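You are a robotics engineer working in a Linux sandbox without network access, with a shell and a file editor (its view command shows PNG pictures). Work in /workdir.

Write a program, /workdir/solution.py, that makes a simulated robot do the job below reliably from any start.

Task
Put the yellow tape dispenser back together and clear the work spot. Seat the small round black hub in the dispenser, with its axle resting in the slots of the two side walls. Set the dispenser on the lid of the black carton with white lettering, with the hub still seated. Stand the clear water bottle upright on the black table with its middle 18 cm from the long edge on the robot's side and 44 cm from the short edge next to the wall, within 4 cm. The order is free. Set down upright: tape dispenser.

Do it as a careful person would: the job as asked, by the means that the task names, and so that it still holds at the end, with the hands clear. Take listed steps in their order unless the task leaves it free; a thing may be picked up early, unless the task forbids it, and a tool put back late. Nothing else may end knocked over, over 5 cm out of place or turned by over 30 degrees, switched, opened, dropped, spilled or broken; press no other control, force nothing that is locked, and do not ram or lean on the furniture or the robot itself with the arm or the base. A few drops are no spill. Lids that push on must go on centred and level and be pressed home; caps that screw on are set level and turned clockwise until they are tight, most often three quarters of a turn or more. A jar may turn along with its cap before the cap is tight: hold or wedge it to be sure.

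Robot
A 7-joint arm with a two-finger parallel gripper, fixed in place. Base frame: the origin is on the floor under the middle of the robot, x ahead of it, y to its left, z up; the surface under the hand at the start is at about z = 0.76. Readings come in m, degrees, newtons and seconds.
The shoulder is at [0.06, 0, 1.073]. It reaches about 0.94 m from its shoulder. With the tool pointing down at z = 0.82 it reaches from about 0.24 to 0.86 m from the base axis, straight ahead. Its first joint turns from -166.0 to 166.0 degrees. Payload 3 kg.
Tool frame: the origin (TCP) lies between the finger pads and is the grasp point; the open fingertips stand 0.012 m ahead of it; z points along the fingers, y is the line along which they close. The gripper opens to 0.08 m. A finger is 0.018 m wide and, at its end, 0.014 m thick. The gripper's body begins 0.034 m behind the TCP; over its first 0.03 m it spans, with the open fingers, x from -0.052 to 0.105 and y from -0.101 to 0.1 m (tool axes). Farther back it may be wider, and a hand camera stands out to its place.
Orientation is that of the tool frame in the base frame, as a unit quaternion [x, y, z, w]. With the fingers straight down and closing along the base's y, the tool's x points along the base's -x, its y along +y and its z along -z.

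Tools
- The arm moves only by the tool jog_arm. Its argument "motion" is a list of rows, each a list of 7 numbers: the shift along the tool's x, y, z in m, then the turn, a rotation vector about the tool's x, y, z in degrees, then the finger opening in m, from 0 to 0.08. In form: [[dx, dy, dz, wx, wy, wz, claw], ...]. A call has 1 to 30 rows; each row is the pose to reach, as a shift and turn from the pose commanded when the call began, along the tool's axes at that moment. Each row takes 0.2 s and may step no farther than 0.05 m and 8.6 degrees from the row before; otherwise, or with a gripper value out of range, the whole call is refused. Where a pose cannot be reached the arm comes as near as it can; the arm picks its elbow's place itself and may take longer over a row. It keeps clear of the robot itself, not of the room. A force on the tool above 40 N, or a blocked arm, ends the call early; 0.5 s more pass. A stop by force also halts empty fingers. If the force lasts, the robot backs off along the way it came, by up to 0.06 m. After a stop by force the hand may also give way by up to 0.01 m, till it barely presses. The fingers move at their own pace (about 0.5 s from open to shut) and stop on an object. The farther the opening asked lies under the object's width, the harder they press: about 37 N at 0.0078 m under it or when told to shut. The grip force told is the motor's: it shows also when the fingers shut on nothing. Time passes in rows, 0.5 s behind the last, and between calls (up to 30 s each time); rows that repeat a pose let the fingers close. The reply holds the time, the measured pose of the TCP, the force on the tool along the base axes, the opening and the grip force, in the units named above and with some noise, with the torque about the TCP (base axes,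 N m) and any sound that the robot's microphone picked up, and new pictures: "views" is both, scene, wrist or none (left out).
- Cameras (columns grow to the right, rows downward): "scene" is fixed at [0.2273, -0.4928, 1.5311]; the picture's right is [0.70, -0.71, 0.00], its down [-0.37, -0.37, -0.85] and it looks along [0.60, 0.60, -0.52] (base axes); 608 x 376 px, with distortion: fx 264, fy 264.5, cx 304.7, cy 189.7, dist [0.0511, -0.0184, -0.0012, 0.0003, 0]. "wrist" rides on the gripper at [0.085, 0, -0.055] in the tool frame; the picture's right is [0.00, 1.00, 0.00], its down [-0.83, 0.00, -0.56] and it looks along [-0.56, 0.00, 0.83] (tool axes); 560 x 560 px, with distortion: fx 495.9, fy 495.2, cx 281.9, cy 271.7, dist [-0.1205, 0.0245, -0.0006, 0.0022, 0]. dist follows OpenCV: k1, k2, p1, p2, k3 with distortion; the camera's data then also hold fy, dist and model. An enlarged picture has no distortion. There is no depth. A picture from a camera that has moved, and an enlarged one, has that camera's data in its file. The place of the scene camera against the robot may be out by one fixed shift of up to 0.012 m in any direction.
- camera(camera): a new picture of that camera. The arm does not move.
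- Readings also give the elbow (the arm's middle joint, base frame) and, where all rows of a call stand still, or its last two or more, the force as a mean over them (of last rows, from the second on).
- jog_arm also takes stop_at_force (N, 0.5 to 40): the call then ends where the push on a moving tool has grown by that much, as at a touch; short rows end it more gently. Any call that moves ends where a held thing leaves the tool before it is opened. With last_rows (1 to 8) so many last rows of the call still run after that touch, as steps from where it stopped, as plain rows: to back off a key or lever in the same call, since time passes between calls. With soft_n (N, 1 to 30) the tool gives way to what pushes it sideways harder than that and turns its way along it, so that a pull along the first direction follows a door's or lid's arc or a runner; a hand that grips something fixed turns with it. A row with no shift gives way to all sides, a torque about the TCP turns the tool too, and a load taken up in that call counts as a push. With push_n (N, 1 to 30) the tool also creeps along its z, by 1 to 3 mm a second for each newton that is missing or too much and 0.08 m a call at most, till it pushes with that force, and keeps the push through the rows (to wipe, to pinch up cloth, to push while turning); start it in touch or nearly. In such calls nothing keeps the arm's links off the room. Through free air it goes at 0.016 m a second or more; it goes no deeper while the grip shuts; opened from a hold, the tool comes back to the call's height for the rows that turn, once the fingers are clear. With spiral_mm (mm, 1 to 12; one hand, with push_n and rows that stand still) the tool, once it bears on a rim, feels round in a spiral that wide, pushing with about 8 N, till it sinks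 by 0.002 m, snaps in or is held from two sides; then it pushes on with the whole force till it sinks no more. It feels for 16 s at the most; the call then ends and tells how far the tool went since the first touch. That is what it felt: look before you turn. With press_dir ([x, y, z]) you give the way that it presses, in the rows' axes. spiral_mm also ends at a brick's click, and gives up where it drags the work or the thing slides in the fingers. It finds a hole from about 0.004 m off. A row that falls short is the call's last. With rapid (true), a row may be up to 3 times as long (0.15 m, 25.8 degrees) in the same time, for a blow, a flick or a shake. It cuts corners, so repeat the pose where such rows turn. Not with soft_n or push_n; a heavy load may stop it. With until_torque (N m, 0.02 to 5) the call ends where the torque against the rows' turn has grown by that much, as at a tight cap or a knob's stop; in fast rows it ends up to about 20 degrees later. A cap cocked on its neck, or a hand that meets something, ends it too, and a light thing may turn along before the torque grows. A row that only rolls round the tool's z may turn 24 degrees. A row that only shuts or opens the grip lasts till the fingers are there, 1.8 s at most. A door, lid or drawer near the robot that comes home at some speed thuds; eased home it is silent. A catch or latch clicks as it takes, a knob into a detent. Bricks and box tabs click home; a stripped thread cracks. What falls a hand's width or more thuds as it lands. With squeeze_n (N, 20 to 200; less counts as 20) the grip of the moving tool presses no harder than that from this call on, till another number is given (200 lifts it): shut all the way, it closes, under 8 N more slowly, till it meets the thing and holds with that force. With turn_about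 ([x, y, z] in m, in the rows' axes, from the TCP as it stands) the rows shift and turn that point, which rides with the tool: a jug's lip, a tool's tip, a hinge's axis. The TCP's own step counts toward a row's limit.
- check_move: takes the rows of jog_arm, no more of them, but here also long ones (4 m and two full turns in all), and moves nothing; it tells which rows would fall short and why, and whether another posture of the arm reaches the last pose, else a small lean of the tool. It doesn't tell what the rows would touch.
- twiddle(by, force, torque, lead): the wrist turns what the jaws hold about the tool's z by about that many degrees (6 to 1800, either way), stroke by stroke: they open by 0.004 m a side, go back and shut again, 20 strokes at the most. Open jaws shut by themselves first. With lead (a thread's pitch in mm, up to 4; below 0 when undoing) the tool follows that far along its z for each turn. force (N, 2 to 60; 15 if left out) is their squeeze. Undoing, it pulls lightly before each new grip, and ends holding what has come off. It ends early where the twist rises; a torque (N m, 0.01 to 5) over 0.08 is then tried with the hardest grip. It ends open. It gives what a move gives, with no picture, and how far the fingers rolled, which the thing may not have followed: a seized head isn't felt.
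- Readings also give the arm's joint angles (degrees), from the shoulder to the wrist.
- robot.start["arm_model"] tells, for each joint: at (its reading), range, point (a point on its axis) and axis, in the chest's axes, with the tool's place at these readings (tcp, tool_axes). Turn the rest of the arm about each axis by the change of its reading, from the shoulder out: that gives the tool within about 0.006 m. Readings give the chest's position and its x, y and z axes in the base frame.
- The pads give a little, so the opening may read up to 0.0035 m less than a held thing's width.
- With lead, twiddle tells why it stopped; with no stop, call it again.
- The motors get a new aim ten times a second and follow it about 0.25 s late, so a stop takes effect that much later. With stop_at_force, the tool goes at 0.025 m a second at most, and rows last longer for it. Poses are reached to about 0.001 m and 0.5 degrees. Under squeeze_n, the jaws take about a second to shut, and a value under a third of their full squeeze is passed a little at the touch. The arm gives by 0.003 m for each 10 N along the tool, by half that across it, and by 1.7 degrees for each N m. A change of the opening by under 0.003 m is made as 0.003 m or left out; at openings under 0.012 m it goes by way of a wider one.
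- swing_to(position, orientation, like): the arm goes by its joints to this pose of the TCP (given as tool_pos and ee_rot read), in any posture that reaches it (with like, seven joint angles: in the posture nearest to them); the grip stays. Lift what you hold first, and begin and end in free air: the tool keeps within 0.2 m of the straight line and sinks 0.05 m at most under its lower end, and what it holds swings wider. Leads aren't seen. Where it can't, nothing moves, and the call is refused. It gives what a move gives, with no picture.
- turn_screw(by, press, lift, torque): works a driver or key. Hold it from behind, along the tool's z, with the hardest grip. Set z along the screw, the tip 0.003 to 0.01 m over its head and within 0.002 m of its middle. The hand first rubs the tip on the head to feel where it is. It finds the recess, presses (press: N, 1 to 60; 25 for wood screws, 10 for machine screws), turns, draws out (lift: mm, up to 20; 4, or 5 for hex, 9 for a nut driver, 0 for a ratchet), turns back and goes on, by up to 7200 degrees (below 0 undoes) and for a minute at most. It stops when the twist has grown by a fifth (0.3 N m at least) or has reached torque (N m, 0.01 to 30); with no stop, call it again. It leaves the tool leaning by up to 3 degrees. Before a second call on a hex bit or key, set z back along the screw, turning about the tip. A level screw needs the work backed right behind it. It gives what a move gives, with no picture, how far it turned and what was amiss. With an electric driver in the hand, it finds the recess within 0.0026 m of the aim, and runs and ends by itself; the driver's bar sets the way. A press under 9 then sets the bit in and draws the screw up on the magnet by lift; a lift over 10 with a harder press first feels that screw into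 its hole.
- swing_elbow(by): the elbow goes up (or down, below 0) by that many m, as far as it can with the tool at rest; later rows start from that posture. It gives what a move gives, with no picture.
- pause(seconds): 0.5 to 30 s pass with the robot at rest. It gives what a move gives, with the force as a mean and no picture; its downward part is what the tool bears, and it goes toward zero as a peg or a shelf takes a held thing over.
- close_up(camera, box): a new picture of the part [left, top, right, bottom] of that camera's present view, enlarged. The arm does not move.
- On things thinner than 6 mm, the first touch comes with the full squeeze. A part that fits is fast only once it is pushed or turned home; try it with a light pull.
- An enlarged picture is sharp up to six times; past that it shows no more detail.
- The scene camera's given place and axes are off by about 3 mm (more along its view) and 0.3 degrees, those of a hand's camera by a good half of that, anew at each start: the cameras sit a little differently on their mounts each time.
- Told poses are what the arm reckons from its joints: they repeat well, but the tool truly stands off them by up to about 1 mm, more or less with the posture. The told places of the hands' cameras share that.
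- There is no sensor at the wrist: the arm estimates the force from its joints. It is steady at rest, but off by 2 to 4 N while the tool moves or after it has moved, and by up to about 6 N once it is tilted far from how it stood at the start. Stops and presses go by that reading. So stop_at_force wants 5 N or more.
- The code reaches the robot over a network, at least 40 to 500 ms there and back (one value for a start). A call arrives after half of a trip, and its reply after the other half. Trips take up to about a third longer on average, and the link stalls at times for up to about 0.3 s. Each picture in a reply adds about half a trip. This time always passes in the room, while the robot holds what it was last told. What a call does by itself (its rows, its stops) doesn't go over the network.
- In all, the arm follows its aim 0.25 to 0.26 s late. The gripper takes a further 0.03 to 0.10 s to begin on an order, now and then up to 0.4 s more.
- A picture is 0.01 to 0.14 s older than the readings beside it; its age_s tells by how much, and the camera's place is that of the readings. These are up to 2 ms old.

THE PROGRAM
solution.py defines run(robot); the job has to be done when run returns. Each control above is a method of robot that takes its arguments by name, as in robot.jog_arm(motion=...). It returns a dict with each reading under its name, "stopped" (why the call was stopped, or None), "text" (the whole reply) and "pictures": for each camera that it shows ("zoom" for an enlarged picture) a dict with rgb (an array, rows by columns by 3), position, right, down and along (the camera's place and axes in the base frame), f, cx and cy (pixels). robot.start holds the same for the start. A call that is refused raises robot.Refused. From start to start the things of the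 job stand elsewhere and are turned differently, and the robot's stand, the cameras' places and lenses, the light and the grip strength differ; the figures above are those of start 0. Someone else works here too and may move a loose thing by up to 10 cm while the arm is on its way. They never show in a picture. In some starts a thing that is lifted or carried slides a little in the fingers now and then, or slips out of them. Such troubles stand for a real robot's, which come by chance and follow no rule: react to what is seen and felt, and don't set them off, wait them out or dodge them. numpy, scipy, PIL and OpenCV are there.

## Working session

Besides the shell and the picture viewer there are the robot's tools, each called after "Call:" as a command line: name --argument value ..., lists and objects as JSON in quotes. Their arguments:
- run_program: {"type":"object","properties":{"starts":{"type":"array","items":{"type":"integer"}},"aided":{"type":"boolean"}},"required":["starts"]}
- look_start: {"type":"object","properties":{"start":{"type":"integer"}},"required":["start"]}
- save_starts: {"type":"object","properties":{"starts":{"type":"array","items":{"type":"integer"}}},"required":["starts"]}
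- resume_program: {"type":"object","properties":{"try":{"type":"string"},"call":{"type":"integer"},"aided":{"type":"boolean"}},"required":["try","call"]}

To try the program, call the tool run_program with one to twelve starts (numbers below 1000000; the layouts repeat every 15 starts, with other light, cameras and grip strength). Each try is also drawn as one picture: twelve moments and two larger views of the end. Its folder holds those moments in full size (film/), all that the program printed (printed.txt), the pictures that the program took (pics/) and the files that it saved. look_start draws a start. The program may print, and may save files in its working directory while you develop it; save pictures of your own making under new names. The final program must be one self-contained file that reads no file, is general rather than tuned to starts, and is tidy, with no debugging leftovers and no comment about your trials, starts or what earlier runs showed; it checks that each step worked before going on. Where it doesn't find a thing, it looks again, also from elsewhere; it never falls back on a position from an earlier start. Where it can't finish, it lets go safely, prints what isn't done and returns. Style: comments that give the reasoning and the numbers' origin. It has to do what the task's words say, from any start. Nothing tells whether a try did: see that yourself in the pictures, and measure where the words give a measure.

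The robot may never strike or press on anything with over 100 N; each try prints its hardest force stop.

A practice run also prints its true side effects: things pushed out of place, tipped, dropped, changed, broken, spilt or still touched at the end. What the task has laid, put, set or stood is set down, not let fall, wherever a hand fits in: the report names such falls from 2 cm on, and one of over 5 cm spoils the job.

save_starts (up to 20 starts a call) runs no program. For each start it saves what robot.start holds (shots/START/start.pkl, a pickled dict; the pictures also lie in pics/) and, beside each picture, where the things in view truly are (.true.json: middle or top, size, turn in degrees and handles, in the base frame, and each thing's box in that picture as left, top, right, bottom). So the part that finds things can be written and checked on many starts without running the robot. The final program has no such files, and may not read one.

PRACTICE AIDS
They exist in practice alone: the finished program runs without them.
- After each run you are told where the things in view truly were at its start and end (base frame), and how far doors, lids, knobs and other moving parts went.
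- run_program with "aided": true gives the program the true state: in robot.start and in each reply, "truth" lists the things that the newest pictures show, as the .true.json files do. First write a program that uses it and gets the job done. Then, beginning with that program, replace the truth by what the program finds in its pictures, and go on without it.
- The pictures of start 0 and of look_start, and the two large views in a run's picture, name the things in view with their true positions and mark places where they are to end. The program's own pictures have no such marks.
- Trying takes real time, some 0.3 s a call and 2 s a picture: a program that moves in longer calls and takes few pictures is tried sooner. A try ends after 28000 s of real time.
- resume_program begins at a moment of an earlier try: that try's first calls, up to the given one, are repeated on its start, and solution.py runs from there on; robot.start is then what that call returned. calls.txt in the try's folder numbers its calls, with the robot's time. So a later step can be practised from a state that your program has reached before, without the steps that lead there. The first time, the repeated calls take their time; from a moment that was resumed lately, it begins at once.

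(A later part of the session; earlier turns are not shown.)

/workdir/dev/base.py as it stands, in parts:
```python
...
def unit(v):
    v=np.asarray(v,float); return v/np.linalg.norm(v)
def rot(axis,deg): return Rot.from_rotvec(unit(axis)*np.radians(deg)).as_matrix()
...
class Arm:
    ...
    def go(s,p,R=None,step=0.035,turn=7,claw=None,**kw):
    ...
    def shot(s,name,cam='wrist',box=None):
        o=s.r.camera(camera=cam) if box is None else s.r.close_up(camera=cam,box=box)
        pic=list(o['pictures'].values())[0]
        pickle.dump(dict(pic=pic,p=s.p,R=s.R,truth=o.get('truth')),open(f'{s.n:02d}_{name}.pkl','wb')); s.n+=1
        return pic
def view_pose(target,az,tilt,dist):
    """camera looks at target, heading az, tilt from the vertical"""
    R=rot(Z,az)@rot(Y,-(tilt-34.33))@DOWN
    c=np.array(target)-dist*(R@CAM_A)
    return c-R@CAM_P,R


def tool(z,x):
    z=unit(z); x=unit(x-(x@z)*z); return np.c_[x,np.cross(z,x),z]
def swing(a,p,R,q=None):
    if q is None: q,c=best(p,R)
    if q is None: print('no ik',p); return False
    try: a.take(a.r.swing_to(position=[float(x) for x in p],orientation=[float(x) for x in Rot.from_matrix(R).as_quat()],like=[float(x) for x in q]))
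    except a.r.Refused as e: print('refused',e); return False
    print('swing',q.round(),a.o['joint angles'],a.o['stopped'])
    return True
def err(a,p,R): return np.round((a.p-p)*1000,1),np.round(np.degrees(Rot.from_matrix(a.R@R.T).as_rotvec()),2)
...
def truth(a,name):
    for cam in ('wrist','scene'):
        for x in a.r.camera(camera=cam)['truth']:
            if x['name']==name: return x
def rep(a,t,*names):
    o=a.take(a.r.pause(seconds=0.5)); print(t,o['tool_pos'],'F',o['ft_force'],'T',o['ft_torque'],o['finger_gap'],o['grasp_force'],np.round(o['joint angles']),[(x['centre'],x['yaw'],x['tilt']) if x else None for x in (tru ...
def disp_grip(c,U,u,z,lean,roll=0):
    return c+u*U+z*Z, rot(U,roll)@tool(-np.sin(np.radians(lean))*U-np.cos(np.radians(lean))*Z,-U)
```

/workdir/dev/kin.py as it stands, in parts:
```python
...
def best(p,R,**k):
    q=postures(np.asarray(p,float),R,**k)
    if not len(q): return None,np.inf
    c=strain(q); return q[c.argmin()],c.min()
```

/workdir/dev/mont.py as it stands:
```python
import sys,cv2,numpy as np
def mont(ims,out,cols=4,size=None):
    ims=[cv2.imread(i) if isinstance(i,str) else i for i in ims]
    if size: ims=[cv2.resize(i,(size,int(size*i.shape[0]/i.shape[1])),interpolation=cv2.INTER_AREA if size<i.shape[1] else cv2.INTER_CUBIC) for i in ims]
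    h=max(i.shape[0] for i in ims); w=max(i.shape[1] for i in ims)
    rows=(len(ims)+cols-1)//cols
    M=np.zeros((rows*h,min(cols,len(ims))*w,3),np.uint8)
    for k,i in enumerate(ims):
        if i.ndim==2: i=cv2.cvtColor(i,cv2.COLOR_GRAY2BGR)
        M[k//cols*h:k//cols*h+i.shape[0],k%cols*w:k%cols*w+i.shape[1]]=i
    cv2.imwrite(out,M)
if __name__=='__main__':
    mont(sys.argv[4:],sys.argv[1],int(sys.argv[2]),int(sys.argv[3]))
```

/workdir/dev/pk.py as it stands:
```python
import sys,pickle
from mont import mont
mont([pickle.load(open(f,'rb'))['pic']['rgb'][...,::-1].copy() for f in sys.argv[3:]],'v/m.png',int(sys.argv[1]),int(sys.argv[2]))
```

Call:
resume_program --try "runs/008_start0" --call 48 --aided true

```text
start 0: the program ran to its end; ended at 143 s after 72 calls; force stops 0; side effects: hub is still touched; picture: runs/009_start0/film.png
truly, at the start (base frame, m): tape hub middle [0.565, -0.065, 0.781], turned 120.0 degrees; tape dispenser middle [0.795, -0.095, 0.811], turned 171.0 degrees; water bottle middle [0.722, 0.361, 0.878], turned 38.0 degrees; black work table top [0.61, -0.187, 0.76], turned 90.0 degrees
truly, at the end (base frame, m): tape hub middle [0.615, -0.283, 0.897], turned 161.0 degrees; dispenser hub seat top [0.611, -0.281, 0.796], turned -110.0 degrees; tape dispenser middle [0.58, -0.27, 0.811], turned -110.0 degrees; black work table top [0.61, -0.187, 0.76], turned 90.0 degrees; rear old tape scrap middle [0.627, -0.326, 0.79], turned 160.0 degrees; spare flowered rag middle [0.763, -0.471, 0.767], its own corners [[0.777, -0.329, 0.761], [0.705, -0.479, 0.762], [0.742, -0.609, 0.762], [0.795, -0.456, 0.785]], 41% lying open; cake scraper middle [0.897, -0.314, 0.762], turned 90.0 degrees; large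 purple rag middle [0.715, -0.59, 0.774], its own corners [[0.751, -0.424, 0.775], [0.621, -0.599, 0.76], [0.701, -0.741, 0.767], [0.787, -0.589, 0.766]], 31% lying open
6.] [([0.612, -0.28, 0.847], 160.0, 90), ([0.58, -0.27, 0.811], -110.0, 0)]
2 0 0 0  [ 1.5 -1.   0.7] [2.7, 1.0, 0.1]
   in [0.6117, -0.2791, 0.8383] F [2.4, 0.9, 0.4] T [-0.07, -0.1, -0.08] 0.0739 21.5 [ 14.  39. -37. 112. -16.  38. 106.] [([0.611, -0.282, 0.834], 160.0, 90), ([0.58, -0.27, 0.811], -110.0, 0)]
-2 0 0 0 STOP [-0.6 -0.5  8.8] [-1.5, 2.2, 0.5]
   in [0.6139, -0.2794, 0.8466] F [-2.6, 1.7, 0.6] T [0.0, 0.13, 0.01] 0.0739 21.4 [ 14.  39. -37. 111. -16.  39. 106.] [([0.613, -0.282, 0.842], 160.0, 90), ([0.58, -0.27, 0.811], -110.0, 0)]
3.5 0 0 0 STOP [ 1.6 -0.7  7.8] [-0.3, -0.9, 0.5]
   in [0.6102, -0.2779, 0.846] F [1.3, -1.1, 0.4] T [0.07, -0.19, 0.11] 0.0739 21.4 [ 15.  38. -38. 113. -16.  38. 106.] [([0.609, -0.281, 0.842], 160.0, 90), ([0.58, -0.27, 0.811], -110.0, 0)]
-3.5 0 0 0 STOP [-0.8  0.5 10.1] [-2.1, 2.4, -0.4]
   in [0.6147, -0.2795, 0.8476] F [-4.6, 2.5, 1.4] T [-0.17, 0.14, -0.2] 0.0739 21.0 [ 15.  39. -38. 111. -15.  39. 105.] [([0.614, -0.282, 0.843], 160.0, 90), ([0.58, -0.27, 0.811], -110.0, 0)]
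0 0 0 2 STOP [-0.4 -0.9  2.1] [-1.8, 1.4, -0.8]
   in [0.6117, -0.2793, 0.8399] F [0.3, 0.9, 0.1] T [-0.17, -0.17, -0.02] 0.0739 21.6 [ 15.  40. -38. 113. -16.  37. 104.] [([0.611, -0.282, 0.836], 162.0, 90), ([0.58, -0.27, 0.811], -110.0, 0)]
0 0 3 0  [ 0.4 -0.6  0.5] [-1.8, -0.9, 2.4]
   in [0.6126, -0.2793, 0.8381] F [-2.2, -0.5, 2.8] T [0.04, 0.09, -0.14] 0.0739 21.5 [ 17.  41. -39. 111. -16.  38. 108.] [([0.612, -0.282, 0.834], 161.0, 93), ([0.58, -0.27, 0.811], -110.0, 0)]
0 3.5 0 0 STOP [ 0.2 -0.3 49.5] [-0.5, 2.1, -0.3]
   in [0.6111, -0.2824, 0.8871] F [-0.5, 1.9, -0.9] T [0.01, 0.0, 0.07] 0.0739 21.4 [ 17.  34. -41. 113. -16.  42. 104.] [([0.61, -0.285, 0.883], 160.0, 90), ([0.58, -0.27, 0.811], -110.0, 0)]
0 -3.5 0 0 STOP [ 0.1 -0.4 13.9] [-1.1, 0.1, 1.1]
   in [0.6133, -0.2759, 0.8515] F [-0.6, 0.0, 0.1] T [0.08, 0.03, 0.11] 0.0739 20.9 [ 16.  39. -39. 112. -14.  40. 104.] [([0.612, -0.279, 0.847], 160.0, 90), ([0.58, -0.27, 0.811], -110.0, 0)]
5 0 0 0 STOP [ 2.1  0.2 10.7] [2.5, 0.5, -0.1]
   in [0.6091, -0.2769, 0.8488] F [5.1, -0.3, 0.3] T [0.0, 0.24, -0.13] 0.0739 21.4 [ 17.  39. -40. 113. -14.  38. 105.] [([0.608, -0.28, 0.845], 160.0, 90), ([0.58, -0.27, 0.811], -110.0, 0)]
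-5 0 0 0 STOP [-0.3  0.2 13.9] [-2.3, 1.1, 0.1]
   in [0.6165, -0.2803, 0.8515] F [-0.9, 0.7, -1.7] T [-0.04, -0.05, 0.11] 0.0739 21.7 [ 16.  39. -39. 111. -13.  39. 103.] [([0.616, -0.283, 0.847], 161.0, 91), ([0.58, -0.27, 0.811], -110.0, 0)]
```

```bash
cd /workdir; head -4 runs/009_start0/printed.txt | cut -c1-220
cat > dev/ex1.py <<'EOF'
def run(robot):
    a=Arm(robot); D='tape dispenser'; H='tape hub'; sc=robot.camera(camera='scene')['pictures']['scene']
    def zoom(p,w,name):
        d=p-sc['position']; u,v=sc['f']*(d@sc['right'])/(d@sc['along'])+sc['cx'],sc['f']*(d@sc['down'])/(d@sc['along'])+sc['cy']
        a.shot(name,'scene',[int(max(0,u-w)),int(max(0,v-w)),int(min(608,u+w)),int(min(376,v+w))])
    c=np.array([0.5805,-0.2695,0.76]); U=rot(Z,160)@X
    for u,z,lean,roll in ((-0.005,0.062,28,0),(0.0,0.063,28,0),(-0.005,0.062,31,7),(0.002,0.066,15,0)):
        t=truth(a,D); c=np.r_[t['centre'][:2],0.76]; U=rot(Z,t['yaw']-90)@X
        g,R=disp_grip(c,U,u,z,lean,roll); print('---',u,z,lean,roll)
        swing(a,g-0.09*R[:,2],R); a.shot('pre'); a.go(g-0.045*R[:,2],R); a.shot('pre'); o=a.go(g,R,step=0.004,stop_at_force=8); print(o['stopped'],err(a,g,R)); a.go(a.p,claw=0.0,squeeze_n=200); rep(a,'shut',D,H); a.shot('shut')
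        a.go(g+[0,0,0.04],R,step=0.01); rep(a,'lifted',D,H); a.shot('lifted'); zoom(g,50,'z')
        a.go(g+[0,0.1,0.15],R); a.go(g+[0,0,0.04],R); rep(a,'shaken',D,H)
        o=a.go(g-[0,0,0.01],R,step=0.003,stop_at_force=14); rep(a,'down',D,H); a.go(a.p,claw=0.08); a.go(a.p-0.09*R[:,2]); rep(a,'away',D,H)
EOF
cat dev/base.py dev/kin.py dev/ex1.py > solution.py
```

```text
0 2 0 0 STOP [-0.1  0.2 13.6] [1.2, 3.1, -0.3]
   in [0.6113, -0.2805, 0.8512] F [1.4, 3.0, -0.6] T [-0.1, 0.24, -0.26] 0.0739 21.4 [ 13.  38. -37. 112. -17.  39. 106.] [([0.61, -0.283, 0.847], 160.0, 90), ([0.58, -0.27, 0.811], -110.0, 0)]
0 -2 0 0 STOP [ 0.2 -0.2 13.7] [1.2, 0.5, 0.8]
   in [0.613, -0.2771, 0.8513] F [1.5, 0.7, 0.1] T [-0.05, 0.17, -0.17] 0.0739 21.9 [ 14.  38. -37. 112. -16.  39. 106.] [([0.612, -0.28, 0.847], 160.0, 90), ([0.58, -0.27, 0.811], -110.0, 0)]
```

Call:
resume_program --try "runs/008_start0" --call 87 --aided true

```text
start 0: the program ran to its end; ended at 198 s after 125 calls; force stops 0; side effects: none; picture: runs/010_start0/film.png
truly, at the start (base frame, m): tape hub middle [0.565, -0.065, 0.781], turned 120.0 degrees; tape dispenser middle [0.795, -0.095, 0.811], turned 171.0 degrees; water bottle middle [0.722, 0.361, 0.878], turned 38.0 degrees; black work table top [0.61, -0.187, 0.76], turned 90.0 degrees
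truly, at the end (base frame, m): tape hub middle [0.609, -0.282, 0.833], turned 160.0 degrees; tape dispenser middle [0.578, -0.27, 0.811], turned -110.0 degrees; carton top top [0.719, 0.548, 1.034], turned 90.0 degrees; water bottle middle [0.722, 0.361, 0.878], turned 38.0 degrees; black work table top [0.61, -0.187, 0.76], turned 90.0 degrees; front old tape scrap middle [0.555, -0.222, 0.788], turned -20.0 degrees; rear old tape scrap middle [0.625, -0.327, 0.79], turned 160.0 degrees; icing crumb middle [0.824, -0.209, 0.761], turned -110.0 degrees; spare flowered rag middle [0.763, -0.471, 0.767], its own corners [[0.777, -0.329, 0.761], [0.705, -0.479, 0.762], [0.742, -0.609, 0.762], [0.795, -0.456, 0.785]], 41% lying open; fondant heart middle [0.874, -0.172, 0.761], turned -175.0 degrees; cake scraper middle [0.897, -0.314, 0.762], turned 90.0 degrees; large purple rag middle [0.715, -0.59, 0.774], its own corners [[0.751, -0.424, 0.775], [0.621, -0.599, 0.76], [0.701, -0.741, 0.767], [0.787, -0.589, 0.766]], 31% lying open; birthday candle pack middle [0.617, 0.158, 0.769], turned 90.0 degrees
.   -4. -180.] [([0.581, -0.268, 0.811], -109.0, 0), ([0.611, -0.28, 0.833], 161.0, 90)]
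--- -0.005 0.062 31 7
swing [ -15.   13.  -11.  147.    1.  -12. -189.] [-12.4, 13.7, -15.5, 146.9, -7.7, -11.8, -181.7] None
None (array([-0.1, -0.7, -0.2]), array([-0.13,  0.14, -0.33]))
shut [0.586, -0.2698, 0.8223] F [0.1, 2.3, -0.4] T [0.38, -0.23, 0.03] 0.0653 36.9 [ -19.   31.  -10.  135.  -12.  -17. -177.] [([0.58, -0.27, 0.811], -110.0, 0), ([0.61, -0.282, 0.833], 160.0, 90)]
lifted [0.585, -0.2699, 0.8611] F [-3.5, 1.3, -10.0] T [-0.14, -0.47, -0.07] 0.0647 34.3 [ -16.   25.  -13.  137.  -11.  -13. -178.] [([0.579, -0.27, 0.849], -110.0, 3), ([0.61, -0.281, 0.871], 162.0, 93)]
shaken [0.5861, -0.2677, 0.8611] F [-3.5, -0.1, -8.1] T [0.08, -0.43, 0.06] 0.0647 34.8 [ -19.   24.   -9.  137.   -7.  -13. -182.] [([0.58, -0.268, 0.849], -110.0, 2), ([0.611, -0.279, 0.871], 161.0, 92)]
down [0.5855, -0.2696, 0.8238] F [-3.6, 0.4, -6.8] T [-0.12, -0.22, 0.17] 0.0647 34.7 [ -19.   30.   -9.  135.   -8.  -17. -180.] [([0.579, -0.269, 0.812], -110.0, 2), ([0.61, -0.281, 0.834], 161.0, 92)]
away [0.5441, -0.2454, 0.8986] F [-1.9, 0.4, 0.3] T [-0.01, -0.03, 0.15] 0.0799 0.2 [ -13.   14.  -15.  147.   -8.  -12. -181.] [([0.579, -0.271, 0.811], -110.0, 0), ([0.609, -0.283, 0.833], 160.0, 90)]
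--- 0.002 0.066 15 0
swing [ -37.   11.    9.  135.    2.   18. -190.] [-36.9, 11.5, 8.7, 135.5, 1.0, 18.2, -189.6] None
None (array([ 0.4, -0.1, -0.5]), array([-0.12,  0.21,  0.01]))
shut [0.5775, -0.2703, 0.8257] F [-2.6, 0.4, -0.3] T [0.09, -0.47, -0.1] 0.063 36.3 [ -34.   26.    6.  130.   -3.   10. -186.] [([0.579, -0.271, 0.811], -110.0, 0), ([0.609, -0.283, 0.833], 160.0, 90)]
lifted [0.5766, -0.2701, 0.8661] F [-0.6, 0.5, -7.9] T [-0.22, -0.11, -0.03] 0.063 36.7 [ -37.   21.    8.  131.   -2.   14. -188.] [([0.578, -0.27, 0.851], -110.0, 1), ([0.609, -0.282, 0.873], 160.0, 90)]
shaken [0.5771, -0.2706, 0.8659] F [-1.5, -1.0, -8.4] T [0.11, -0.19, 0.08] 0.063 36.8 [ -36.   21.    8.  131.   -3.   14. -187.] [([0.578, -0.271, 0.851], -110.0, 0), ([0.609, -0.283, 0.874], 160.0, 90)]
down [0.5769, -0.2697, 0.8255] F [-2.0, 1.5, -6.6] T [-0.23, -0.28, 0.02] 0.063 37.3 [ -35.   26.    7.  130.   -5.    9. -185.] [([0.578, -0.27, 0.811], -110.0, 0), ([0.609, -0.282, 0.833], 160.0, 90)]
away [0.5552, -0.2621, 0.9122] F [-3.5, -0.4, -0.8] T [0.13, -0.24, 0.0] 0.0799 0.0 [ -40.   12.   12.  136.   -1.   18. -188.] [([0.578, -0.27, 0.811], -110.0, 0), ([0.609, -0.282, 0.833], 160.0, 90)]
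```

```bash
cd /workdir; head -16 runs/010_start0/printed.txt | sed 's/\[ *-\?[0-9]*\. .*\.\] \[(/[(/' | cut -c1-220; python3 dev/pk.py 5 360 runs/010_start0/0{0,1,2,3,4}_*.pkl; cp v/m.png v/m1.png
cat > dev/ex1.py <<'EOF'
def run(robot):
    a=Arm(robot); D='tape dispenser'; H='tape hub'; sc=robot.start['pictures']['scene']
    def zoom(p,w,name):
        d=p-sc['position']; u,v=sc['f']*(d@sc['right'])/(d@sc['along'])+sc['cx'],sc['f']*(d@sc['down'])/(d@sc['along'])+sc['cy']
        a.shot(name,'scene',[int(max(0,u-w)),int(max(0,v-w)),int(min(608,u+w)),int(min(376,v+w))])
    t=truth(a,D); c=np.r_[t['centre'][:2],0.76]; U=rot(Z,t['yaw']-90)@X; V=np.cross(Z,U); N=-V if V[0]>0 else V
    ro=np.radians(25); z=-np.sin(ro)*N-np.cos(ro)*Z
    Rs=[tool(z,s*U) for s in (1,-1)]; R=Rs[1]
    edge=c+0.015*N+0.079*Z-0.004*U; y=unit(np.cross(z,U)); y*=np.sign(y@N)
    g=edge+0.014*y+0.004*z
    swing(a,g-0.05*z+[-0.02,0,0.02],R); a.go(g-0.03*z,R,claw=0.045); o=a.go(g,R,step=0.004,stop_at_force=8); print(o['stopped'],err(a,g,R)); rep(a,'in',D); zoom(g,60,'z')
    a.go(a.p,claw=0.0); rep(a,'shut',D); zoom(g,60,'z')
    a.go(g+[-0.005,0,0.015],R,step=0.005); rep(a,'lifted',D); zoom(g,60,'z')
    a.go(g+[-0.1,0,0.02],R,step=0.01); rep(a,'pulled',D); zoom(g,60,'z')
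    a.go(a.p,rot(U,-12*np.sign(np.cross(N,Z)@U)*-1)@R); rep(a,'turned',D); print(a.R[:,2]); zoom(g,60,'z')
    o=a.go(a.p-[0,0,0.04],step=0.003,stop_at_force=14); rep(a,'down',D); a.go(a.p,claw=0.045); rep(a,'open',D); a.go(a.p-0.05*a.R[:,2]); rep(a,'away',D); zoom(g,60,'z')
EOF
cat dev/base.py dev/kin.py dev/ex1.py > solution.py
```

```text
--- -0.005 0.062 28 0
swing [ -51.   13.   22.  144.   -2.   -4. -189.] [-52.7, 13.4, 23.0, 144.5, -4.4, -4.5, -187.2] None
None (array([-0.3, -1. , -0.4]), array([0.1 , 0.14, 0.19]))
shut [0.5853, -0.2712, 0.8216] F [-2.3, 0.1, 0.0] T [0.01, -0.07, 0.14] 0.0647 37.2 [([0.58, -0.269, 0.811], -110.0, 0), ([0.611, -0.281, 0.833], 160.0, 90)]
lifted [0.5861, -0.2707, 0.8622] F [-4.8, -1.0, -9.4] T [-0.07, -0.62, 0.14] 0.0647 36.8 [([0.581, -0.269, 0.851], -110.0, 1), ([0.612, -0.28, 0.874], 160.0, 90)]
shaken [0.5863, -0.2709, 0.8619] F [-3.8, -1.5, -7.9] T [0.06, -0.38, 0.08] 0.0647 36.9 [([0.581, -0.269, 0.851], -110.0, 3), ([0.61, -0.28, 0.875], 160.0, 90)]
down [0.5853, -0.2706, 0.8218] F [-2.3, 0.4, -4.9] T [-0.02, -0.23, 0.06] 0.0647 37.1 [([0.58, -0.269, 0.811], -110.0, 0), ([0.611, -0.281, 0.833], 160.0, 90)]
away [0.5458, -0.2565, 0.9006] F [-3.3, -0.3, -2.9] T [-0.06, -0.23, 0.12] 0.0795 0.0 [([0.581, -0.269, 0.811], -110.0, 0), ([0.611, -0.281, 0.833], 160.0, 90)]
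--- 0.0 0.063 28 0
swing [ -53.   13.   23.  145.   -2.   -5. -189.] [-54.7, 13.0, 24.1, 145.3, -8.3, -4.8, -184.1] None
None (array([ 0. ,  0.7, -0.2]), array([ 0.07, -0.  , -0.29]))
shut [0.5807, -0.2688, 0.823] F [-1.6, -1.4, 0.5] T [0.14, -0.1, 0.03] 0.064 36.8 [([0.581, -0.269, 0.811], -109.0, 0), ([0.611, -0.28, 0.833], 161.0, 90)]
lifted [0.581, -0.2687, 0.8629] F [-3.2, -0.3, -8.4] T [-0.11, -0.48, -0.05] 0.064 37.3 [([0.581, -0.269, 0.851], -109.0, 0), ([0.612, -0.28, 0.873], 161.0, 90)]
shaken [0.5815, -0.2691, 0.862] F [-2.2, 0.6, -8.0] T [-0.03, -0.25, 0.09] 0.064 37.0 [([0.581, -0.269, 0.85], -110.0, 1), ([0.612, -0.281, 0.872], 161.0, 90)]
down [0.5809, -0.2682, 0.8229] F [-3.5, 0.3, -6.3] T [0.14, -0.15, -0.12] 0.0644 37.5 [([0.581, -0.268, 0.811], -109.0, 0), ([0.611, -0.28, 0.833], 161.0, 90)]
away [0.5403, -0.2545, 0.9018] F [-4.2, -1.5, -0.5] T [0.02, -0.36, 0.2] 0.0799 0.0 [([0.581, -0.268, 0.811], -109.0, 0), ([0.611, -0.28, 0.833], 161.0, 90)]
```

Call:
run_program --starts '[2]' --aided true

```text
start 2: the program ran to its end; ended at 36 s after 33 calls; force stops 0; side effects: none; picture: runs/011_start2/film.png
truly, at the start (base frame, m): tape hub middle [0.565, -0.165, 0.781], turned 120.0 degrees; dispenser hub seat top [0.952, -0.016, 0.796], turned -7.0 degrees; tape dispenser middle [0.948, -0.049, 0.811], turned -7.0 degrees; carton top top [0.719, 0.448, 1.034], turned 90.0 degrees; water bottle middle [0.722, 0.261, 0.878], turned 38.0 degrees; bucket lid middle [0.406, 0.353, 1.038], turned 90.0 degrees; bottle cap middle [0.722, 0.261, 0.991], turned 38.0 degrees; red bucket middle [0.406, 0.353, 0.888], turned 90.0 degrees; carton lid middle [0.719, 0.446, 1.033], turned to -0.0 degrees (shut 0.0, open 115.0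); berry filling pail lid middle [0.603, 0.452, 0.936], turned 82.0 degrees
truly, at the end (base frame, m): tape hub middle [0.565, -0.165, 0.781], turned 120.0 degrees; dispenser hub seat top [0.864, -0.018, 0.796], turned -6.0 degrees; tape dispenser middle [0.861, -0.051, 0.811], turned -6.0 degrees; water bottle middle [0.722, 0.261, 0.878], turned 38.0 degrees; front old tape scrap middle [0.82, -0.086, 0.788], turned 84.0 degrees; icing crumb middle [0.7, -0.08, 0.761], turned -135.0 degrees; torn wrapper middle [0.671, -0.037, 0.76], its own corners [[0.691, -0.073, 0.76], [0.679, 0.004, 0.76], [0.651, 0.0, 0.761], [0.663, -0.077, 0.76]], 100% lying open; birthday candle pack middle [0.617, 0.058, 0.769], turned 90.0 degrees; icing crumb middle [1.006, -0.17, 0.759], turned 90.0 degrees; icing crumb middle [0.824, -0.309, 0.761], turned -110.0 degrees; cake scraper middle [0.897, -0.414, 0.762], turned 90.0 degrees
truly, parts that move: carton lid turns from 0 (shut) to 115 (open) degrees: -0 at the start, -0 to -0 on the way, -0 at the end
swing [-1. 51. -2. 75. -1. 29. 96.] [0.2, 51.3, -3.7, 75.1, 0.9, 28.9, 94.8] None
None (array([0. , 0.7, 0.1]), array([-0.06, -0.13,  0.09]))
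in [0.9227, -0.0412, 0.8296] F [-0.7, -0.9, 0.1] T [0.0, 0.21, 0.06] 0.045 0.1 [-1. 69. -4. 52.  2. 34. 95.] [([0.948, -0.049, 0.811], -7.0, 0)]
shut [0.9224, -0.0409, 0.8322] F [-4.4, -1.5, 4.5] T [-0.15, 0.55, -0.06] 0.0141 42.6 [-1. 69. -4. 51.  2. 35. 95.] [([0.952, -0.05, 0.822], -8.0, 26)]
lifted [0.9172, -0.042, 0.8409] F [-2.3, -0.3, -10.1] T [0.02, 0.33, -0.16] 0.0141 43.1 [-1. 66. -4. 57.  2. 32. 94.] [([0.947, -0.051, 0.831], -7.0, 26)]
pulled [0.8229, -0.042, 0.8489] F [0.5, -2.4, -9.0] T [0.29, 0.58, -0.01] 0.0141 42.6 [-0. 46. -3. 94.  0. 16. 95.] [([0.852, -0.051, 0.839], -7.0, 26)]
turned [0.8236, -0.0415, 0.8498] F [-0.6, -2.4, -8.7] T [0.46, 0.35, -0.1] 0.0141 43.2 [-1. 48. -2. 84.  1. 35. 94.] [([0.85, -0.051, 0.834], -7.0, 14)]
[ 0.22633824 -0.02796117 -0.97364736]
down [0.8233, -0.042, 0.834] F [0.5, -2.3, -6.7] T [0.44, 0.37, 0.01] 0.0141 42.7 [-1. 49. -2. 83.  1. 34. 94.] [([0.85, -0.051, 0.818], -7.0, 14)]
open [0.825, -0.0424, 0.8357] F [3.3, -1.3, -1.1] T [0.05, 0.31, -0.12] 0.0453 1.7 [-1. 50. -2. 83.  1. 34. 94.] [([0.862, -0.052, 0.811], -7.0, 0)]
away [0.8117, -0.0405, 0.8823] F [-1.0, -0.8, -0.1] T [0.11, 0.13, -0.02] 0.045 0.1 [-0. 42. -3. 88.  1. 36. 94.] [([0.861, -0.051, 0.811], -6.0, 0)]
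```

```bash
cd /workdir; python3 dev/pk.py 6 300 runs/011_start2/0*.pkl; python3 - <<'EOF'
import cv2,numpy as np
a=cv2.imread('v/m1.png'); b=cv2.imread('v/m.png'); cv2.imwrite('v/m.png',np.vstack([a,b]))
EOF
```

```text
(no output)
```

View /workdir/v/m.png

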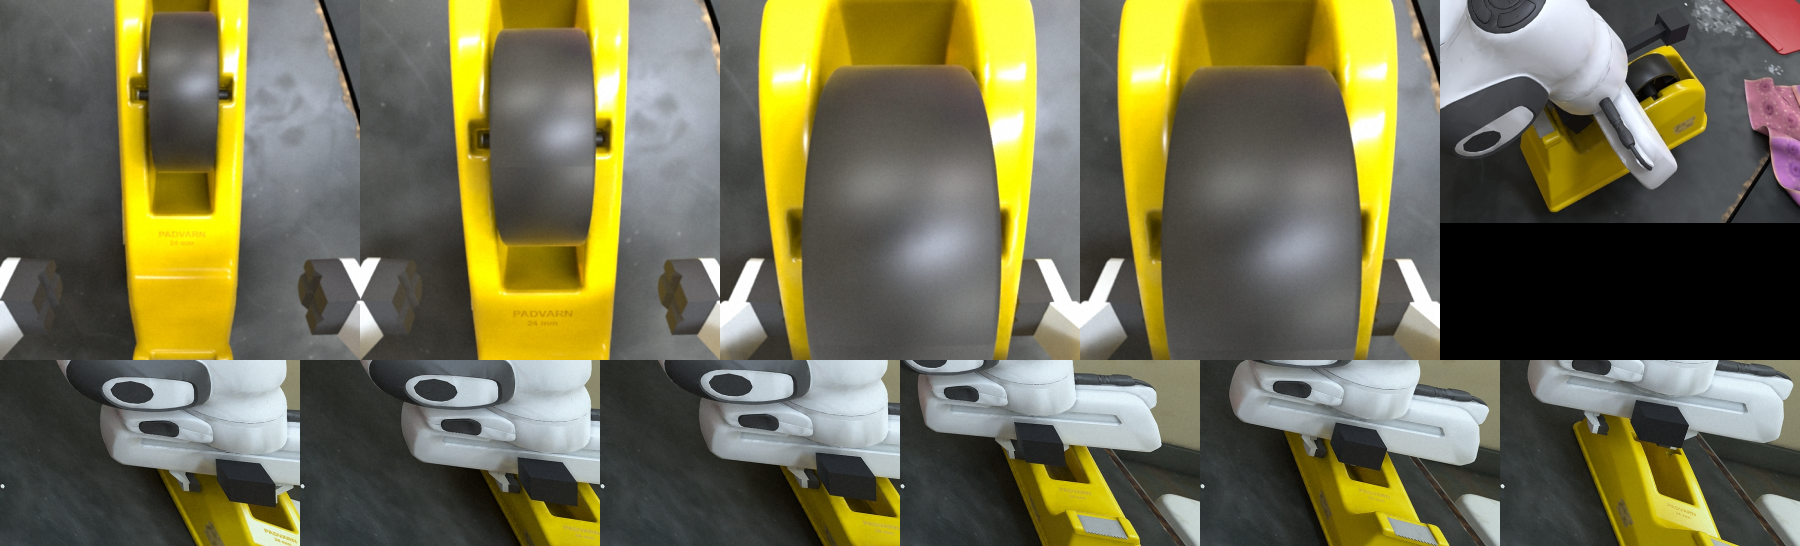

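```bash
cd /workdir; cat > dev/ex1.py <<'EOF'
def run(robot):
    a=Arm(robot); c=np.array([0.58,-0.27,0.805]); h=np.array([0.565,-0.065,0.785])
    for tilt,azs in ((0,(0,90,180,270)),(30,range(0,360,45)),(52,range(20,380,45)),(70,(-20,70,160,250,25,115,-65))):
        for az in azs:
            p,R=view_pose(c,az,tilt,0.29); q,cost=best(p,R)
            if cost>4: print('skip',az,tilt); continue
            a.go(a.p+[0,0,max(0,1.08-a.p[2])])
            if not swing(a,np.r_[p[:2],1.08],R): continue
            a.go(p,R); a.shot('disp')
    for az,tilt in ((0,0),(180,0),(90,0),(45,30),(225,30),(135,40),(-45,40),(100,55),(-100,55),(30,50)):
        p,R=view_pose(h,az,tilt,0.2); q,cost=best(p,R)
        if cost>4: print('skip',az,tilt); continue
        a.go(a.p+[0,0,max(0,1.08-a.p[2])])
        if not swing(a,np.r_[p[:2],1.08],R): continue
        a.go(p,R); a.shot('hub',box=[152,142,412,402])
EOF
cat dev/base.py dev/kin.py dev/ex1.py > solution.py
```

```text
(no output)
```

Call:
resume_program --try "runs/008_start0" --call 18 --aided true

```text
start 0: the program ran to its end; ended at 271 s after 137 calls; force stops 0; side effects: none; picture: runs/012_start0/film.png
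truly, at the start (base frame, m): tape hub middle [0.565, -0.065, 0.781], turned 120.0 degrees; tape dispenser middle [0.795, -0.095, 0.811], turned 171.0 degrees; water bottle middle [0.722, 0.361, 0.878], turned 38.0 degrees; black work table top [0.61, -0.187, 0.76], turned 90.0 degrees
truly, at the end (base frame, m): tape hub middle [0.565, -0.065, 0.781], turned 120.0 degrees; dispenser hub seat top [0.611, -0.281, 0.796], turned -110.0 degrees; tape dispenser middle [0.58, -0.27, 0.811], turned -110.0 degrees; carton top top [0.719, 0.548, 1.034], turned 90.0 degrees; water bottle middle [0.722, 0.361, 0.878], turned 38.0 degrees; black work table top [0.61, -0.187, 0.76], turned 90.0 degrees; icing crumb middle [0.7, 0.02, 0.761], turned -135.0 degrees; torn wrapper middle [0.671, 0.063, 0.76], its own corners [[0.691, 0.027, 0.76], [0.679, 0.104, 0.76], [0.651, 0.1, 0.761], [0.663, 0.023, 0.76]], 100% lying open; rear old tape scrap middle [0.627, -0.327, 0.79], turned 160.0 degrees; birthday candle pack middle [0.617, 0.158, 0.769], turned 90.0 degrees; fondant heart middle [0.874, -0.172, 0.761], turned -175.0 degrees
, 99.2, -10.3, 63.3, -198.4] None
swing [ -5.  10. -19. 106.   8.  64. 108.] [-5.1, 9.5, -18.7, 106.0, 7.7, 63.5, 108.2] None
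swing [-13.   3. -10. 114.   5.  66.  65.] [-6.4, 2.5, -16.6, 113.8, 5.1, 65.5, 64.7] None
swing [-10.  -2. -15. 119.   1.  67.  19.] [-13.5, -1.9, -12.1, 118.7, 1.1, 67.4, 18.8] None
swing [-42. -11.  -0. 132.  20.  52. -74.] [-40.1, -11.3, -2.4, 132.7, 19.4, 51.7, -73.6] None
swing [ -49.   13.    4.  100.   16.   74. -115.] [-47.5, 13.1, 2.9, 99.8, 16.7, 73.9, -115.4] None
swing [ -39.   39.    3.   58.    8.   98. -147.] [-40.7, 39.3, 4.8, 58.0, 6.8, 97.5, -146.5] None
no ik [ 0.69858622 -0.32529766  1.08      ]
swing [ -44.   45.   49.   61.  -39.  103. -203.] [-43.5, 44.7, 48.1, 61.4, -38.8, 102.2, -203.2] None
swing [ 17.  12. -29. 104. -12.  70. 108.] [14.8, 11.6, -26.5, 103.9, -12.8, 70.7, 108.3] None
swing [-14. -13.   1. 135. -19.  50.  68.] [-14.4, -13.6, 1.1, 135.5, -19.3, 49.7, 68.3] None
swing [-27. -25.  -1. 148.   1.  39.  -4.] [-26.9, -24.7, -1.4, 148.3, 0.5, 38.8, -3.8] None
swing [-34. -37.   5. 165.  26.  18. -31.] [-33.4, -37.1, 5.0, 164.9, 25.9, 18.4, -30.5] None
swing [ -55.   26.    3.   82.   28.   92. -126.] [-53.6, 26.5, 1.4, 81.6, 28.8, 92.5, -126.2] None
skip 160 70
swing [ 56.  27. -66. 103. -11.  73. 105.] [56.3, 26.9, -66.3, 103.3, -11.0, 72.9, 104.8] None
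swing [ -52.  -11.   -1.  134.   43.   57. -102.] [-51.0, -11.1, -2.1, 134.1, 42.7, 57.0, -102.1] None
skip 115 70
swing [-17. -23.   9. 148. -41.  42.  85.] [-18.0, -23.1, 10.1, 147.8, -40.1, 41.3, 84.5] None
swing [ -4.  23.  -2.  84.  -3. 107.  -6.] [-4.4, 23.2, -1.5, 83.5, -2.8, 107.6, -5.8] None
swing [   3.  -26.  -12.  157.    1.   15. -190.] [4.4, -26.0, -13.7, 156.5, -0.9, 15.0, -189.1] None
swing [  1.  -5.   7. 125. -36.  69. -66.] [5.7, -4.7, 2.3, 125.1, -36.1, 69.3, -65.9] None
swing [ -6.  -7.  -2. 125.  -4.  65. -51.] [-5.3, -7.5, -2.5, 125.4, -4.2, 64.7, -50.8] None
swing [-92. -34.  75. 123.  39.  70. 101.] [-90.7, -31.5, 74.8, 123.0, 36.9, 68.4, 102.7] None
swing [ -26.    1.   16.  115.    3.   69. -147.] [-35.8, 1.1, 25.2, 115.1, 2.9, 68.6, -146.7] None
swing [ -4. -14.   0. 134.  -4.  56.  44.] [-6.8, -14.2, 3.2, 134.1, -3.6, 56.1, 43.5] None
swing [ -33.    3.   13.  113.   18.   76. -126.] [-19.9, 2.8, -0.2, 113.0, 18.5, 75.6, -126.4] None
swing [  2.  -2.   5. 120. -21.  70. 115.] [-5.3, -2.4, 11.6, 120.0, -20.5, 69.8, 114.6] None
swing [-13. -20.  -2. 142.  14.  48. -53.] [-11.9, -19.9, -2.3, 141.9, 13.5, 47.6, -52.4] None
```

```bash
cd /workdir; ls dev runs; ls runs/012_start0/*.pkl | xargs -n1 basename | tr '\n' ' '; python3 dev/pk.py 8 200 runs/012_start0/*.pkl
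```

```text
dev:
base.py
ex1.py
geo.py
hull.py
kin.py
mont.py
pk.py
t.py
t2.py

runs:
002_start1
003_start0
004_start0
005_start0
006_start0
007_start0
008_start0
009_start0
010_start0
011_start2
012_start0
00_disp.pkl 01_disp.pkl 02_disp.pkl 03_disp.pkl 04_disp.pkl 05_disp.pkl 06_disp.pkl 07_disp.pkl 08_disp.pkl 09_disp.pkl 10_disp.pkl 11_disp.pkl 12_disp.pkl 13_disp.pkl 14_disp.pkl 15_disp.pkl 16_disp.pkl 17_disp.pkl 18_disp.pkl 19_disp.pkl 20_disp.pkl 21_disp.pkl 22_disp.pkl 23_disp.pkl 24_hub.pkl 25_hub.pkl 26_hub.pkl 27_hub.pkl 28_hub.pkl 29_hub.pkl 30_hub.pkl 31_hub.pkl 32_hub.pkl 33_hub.pkl 
```

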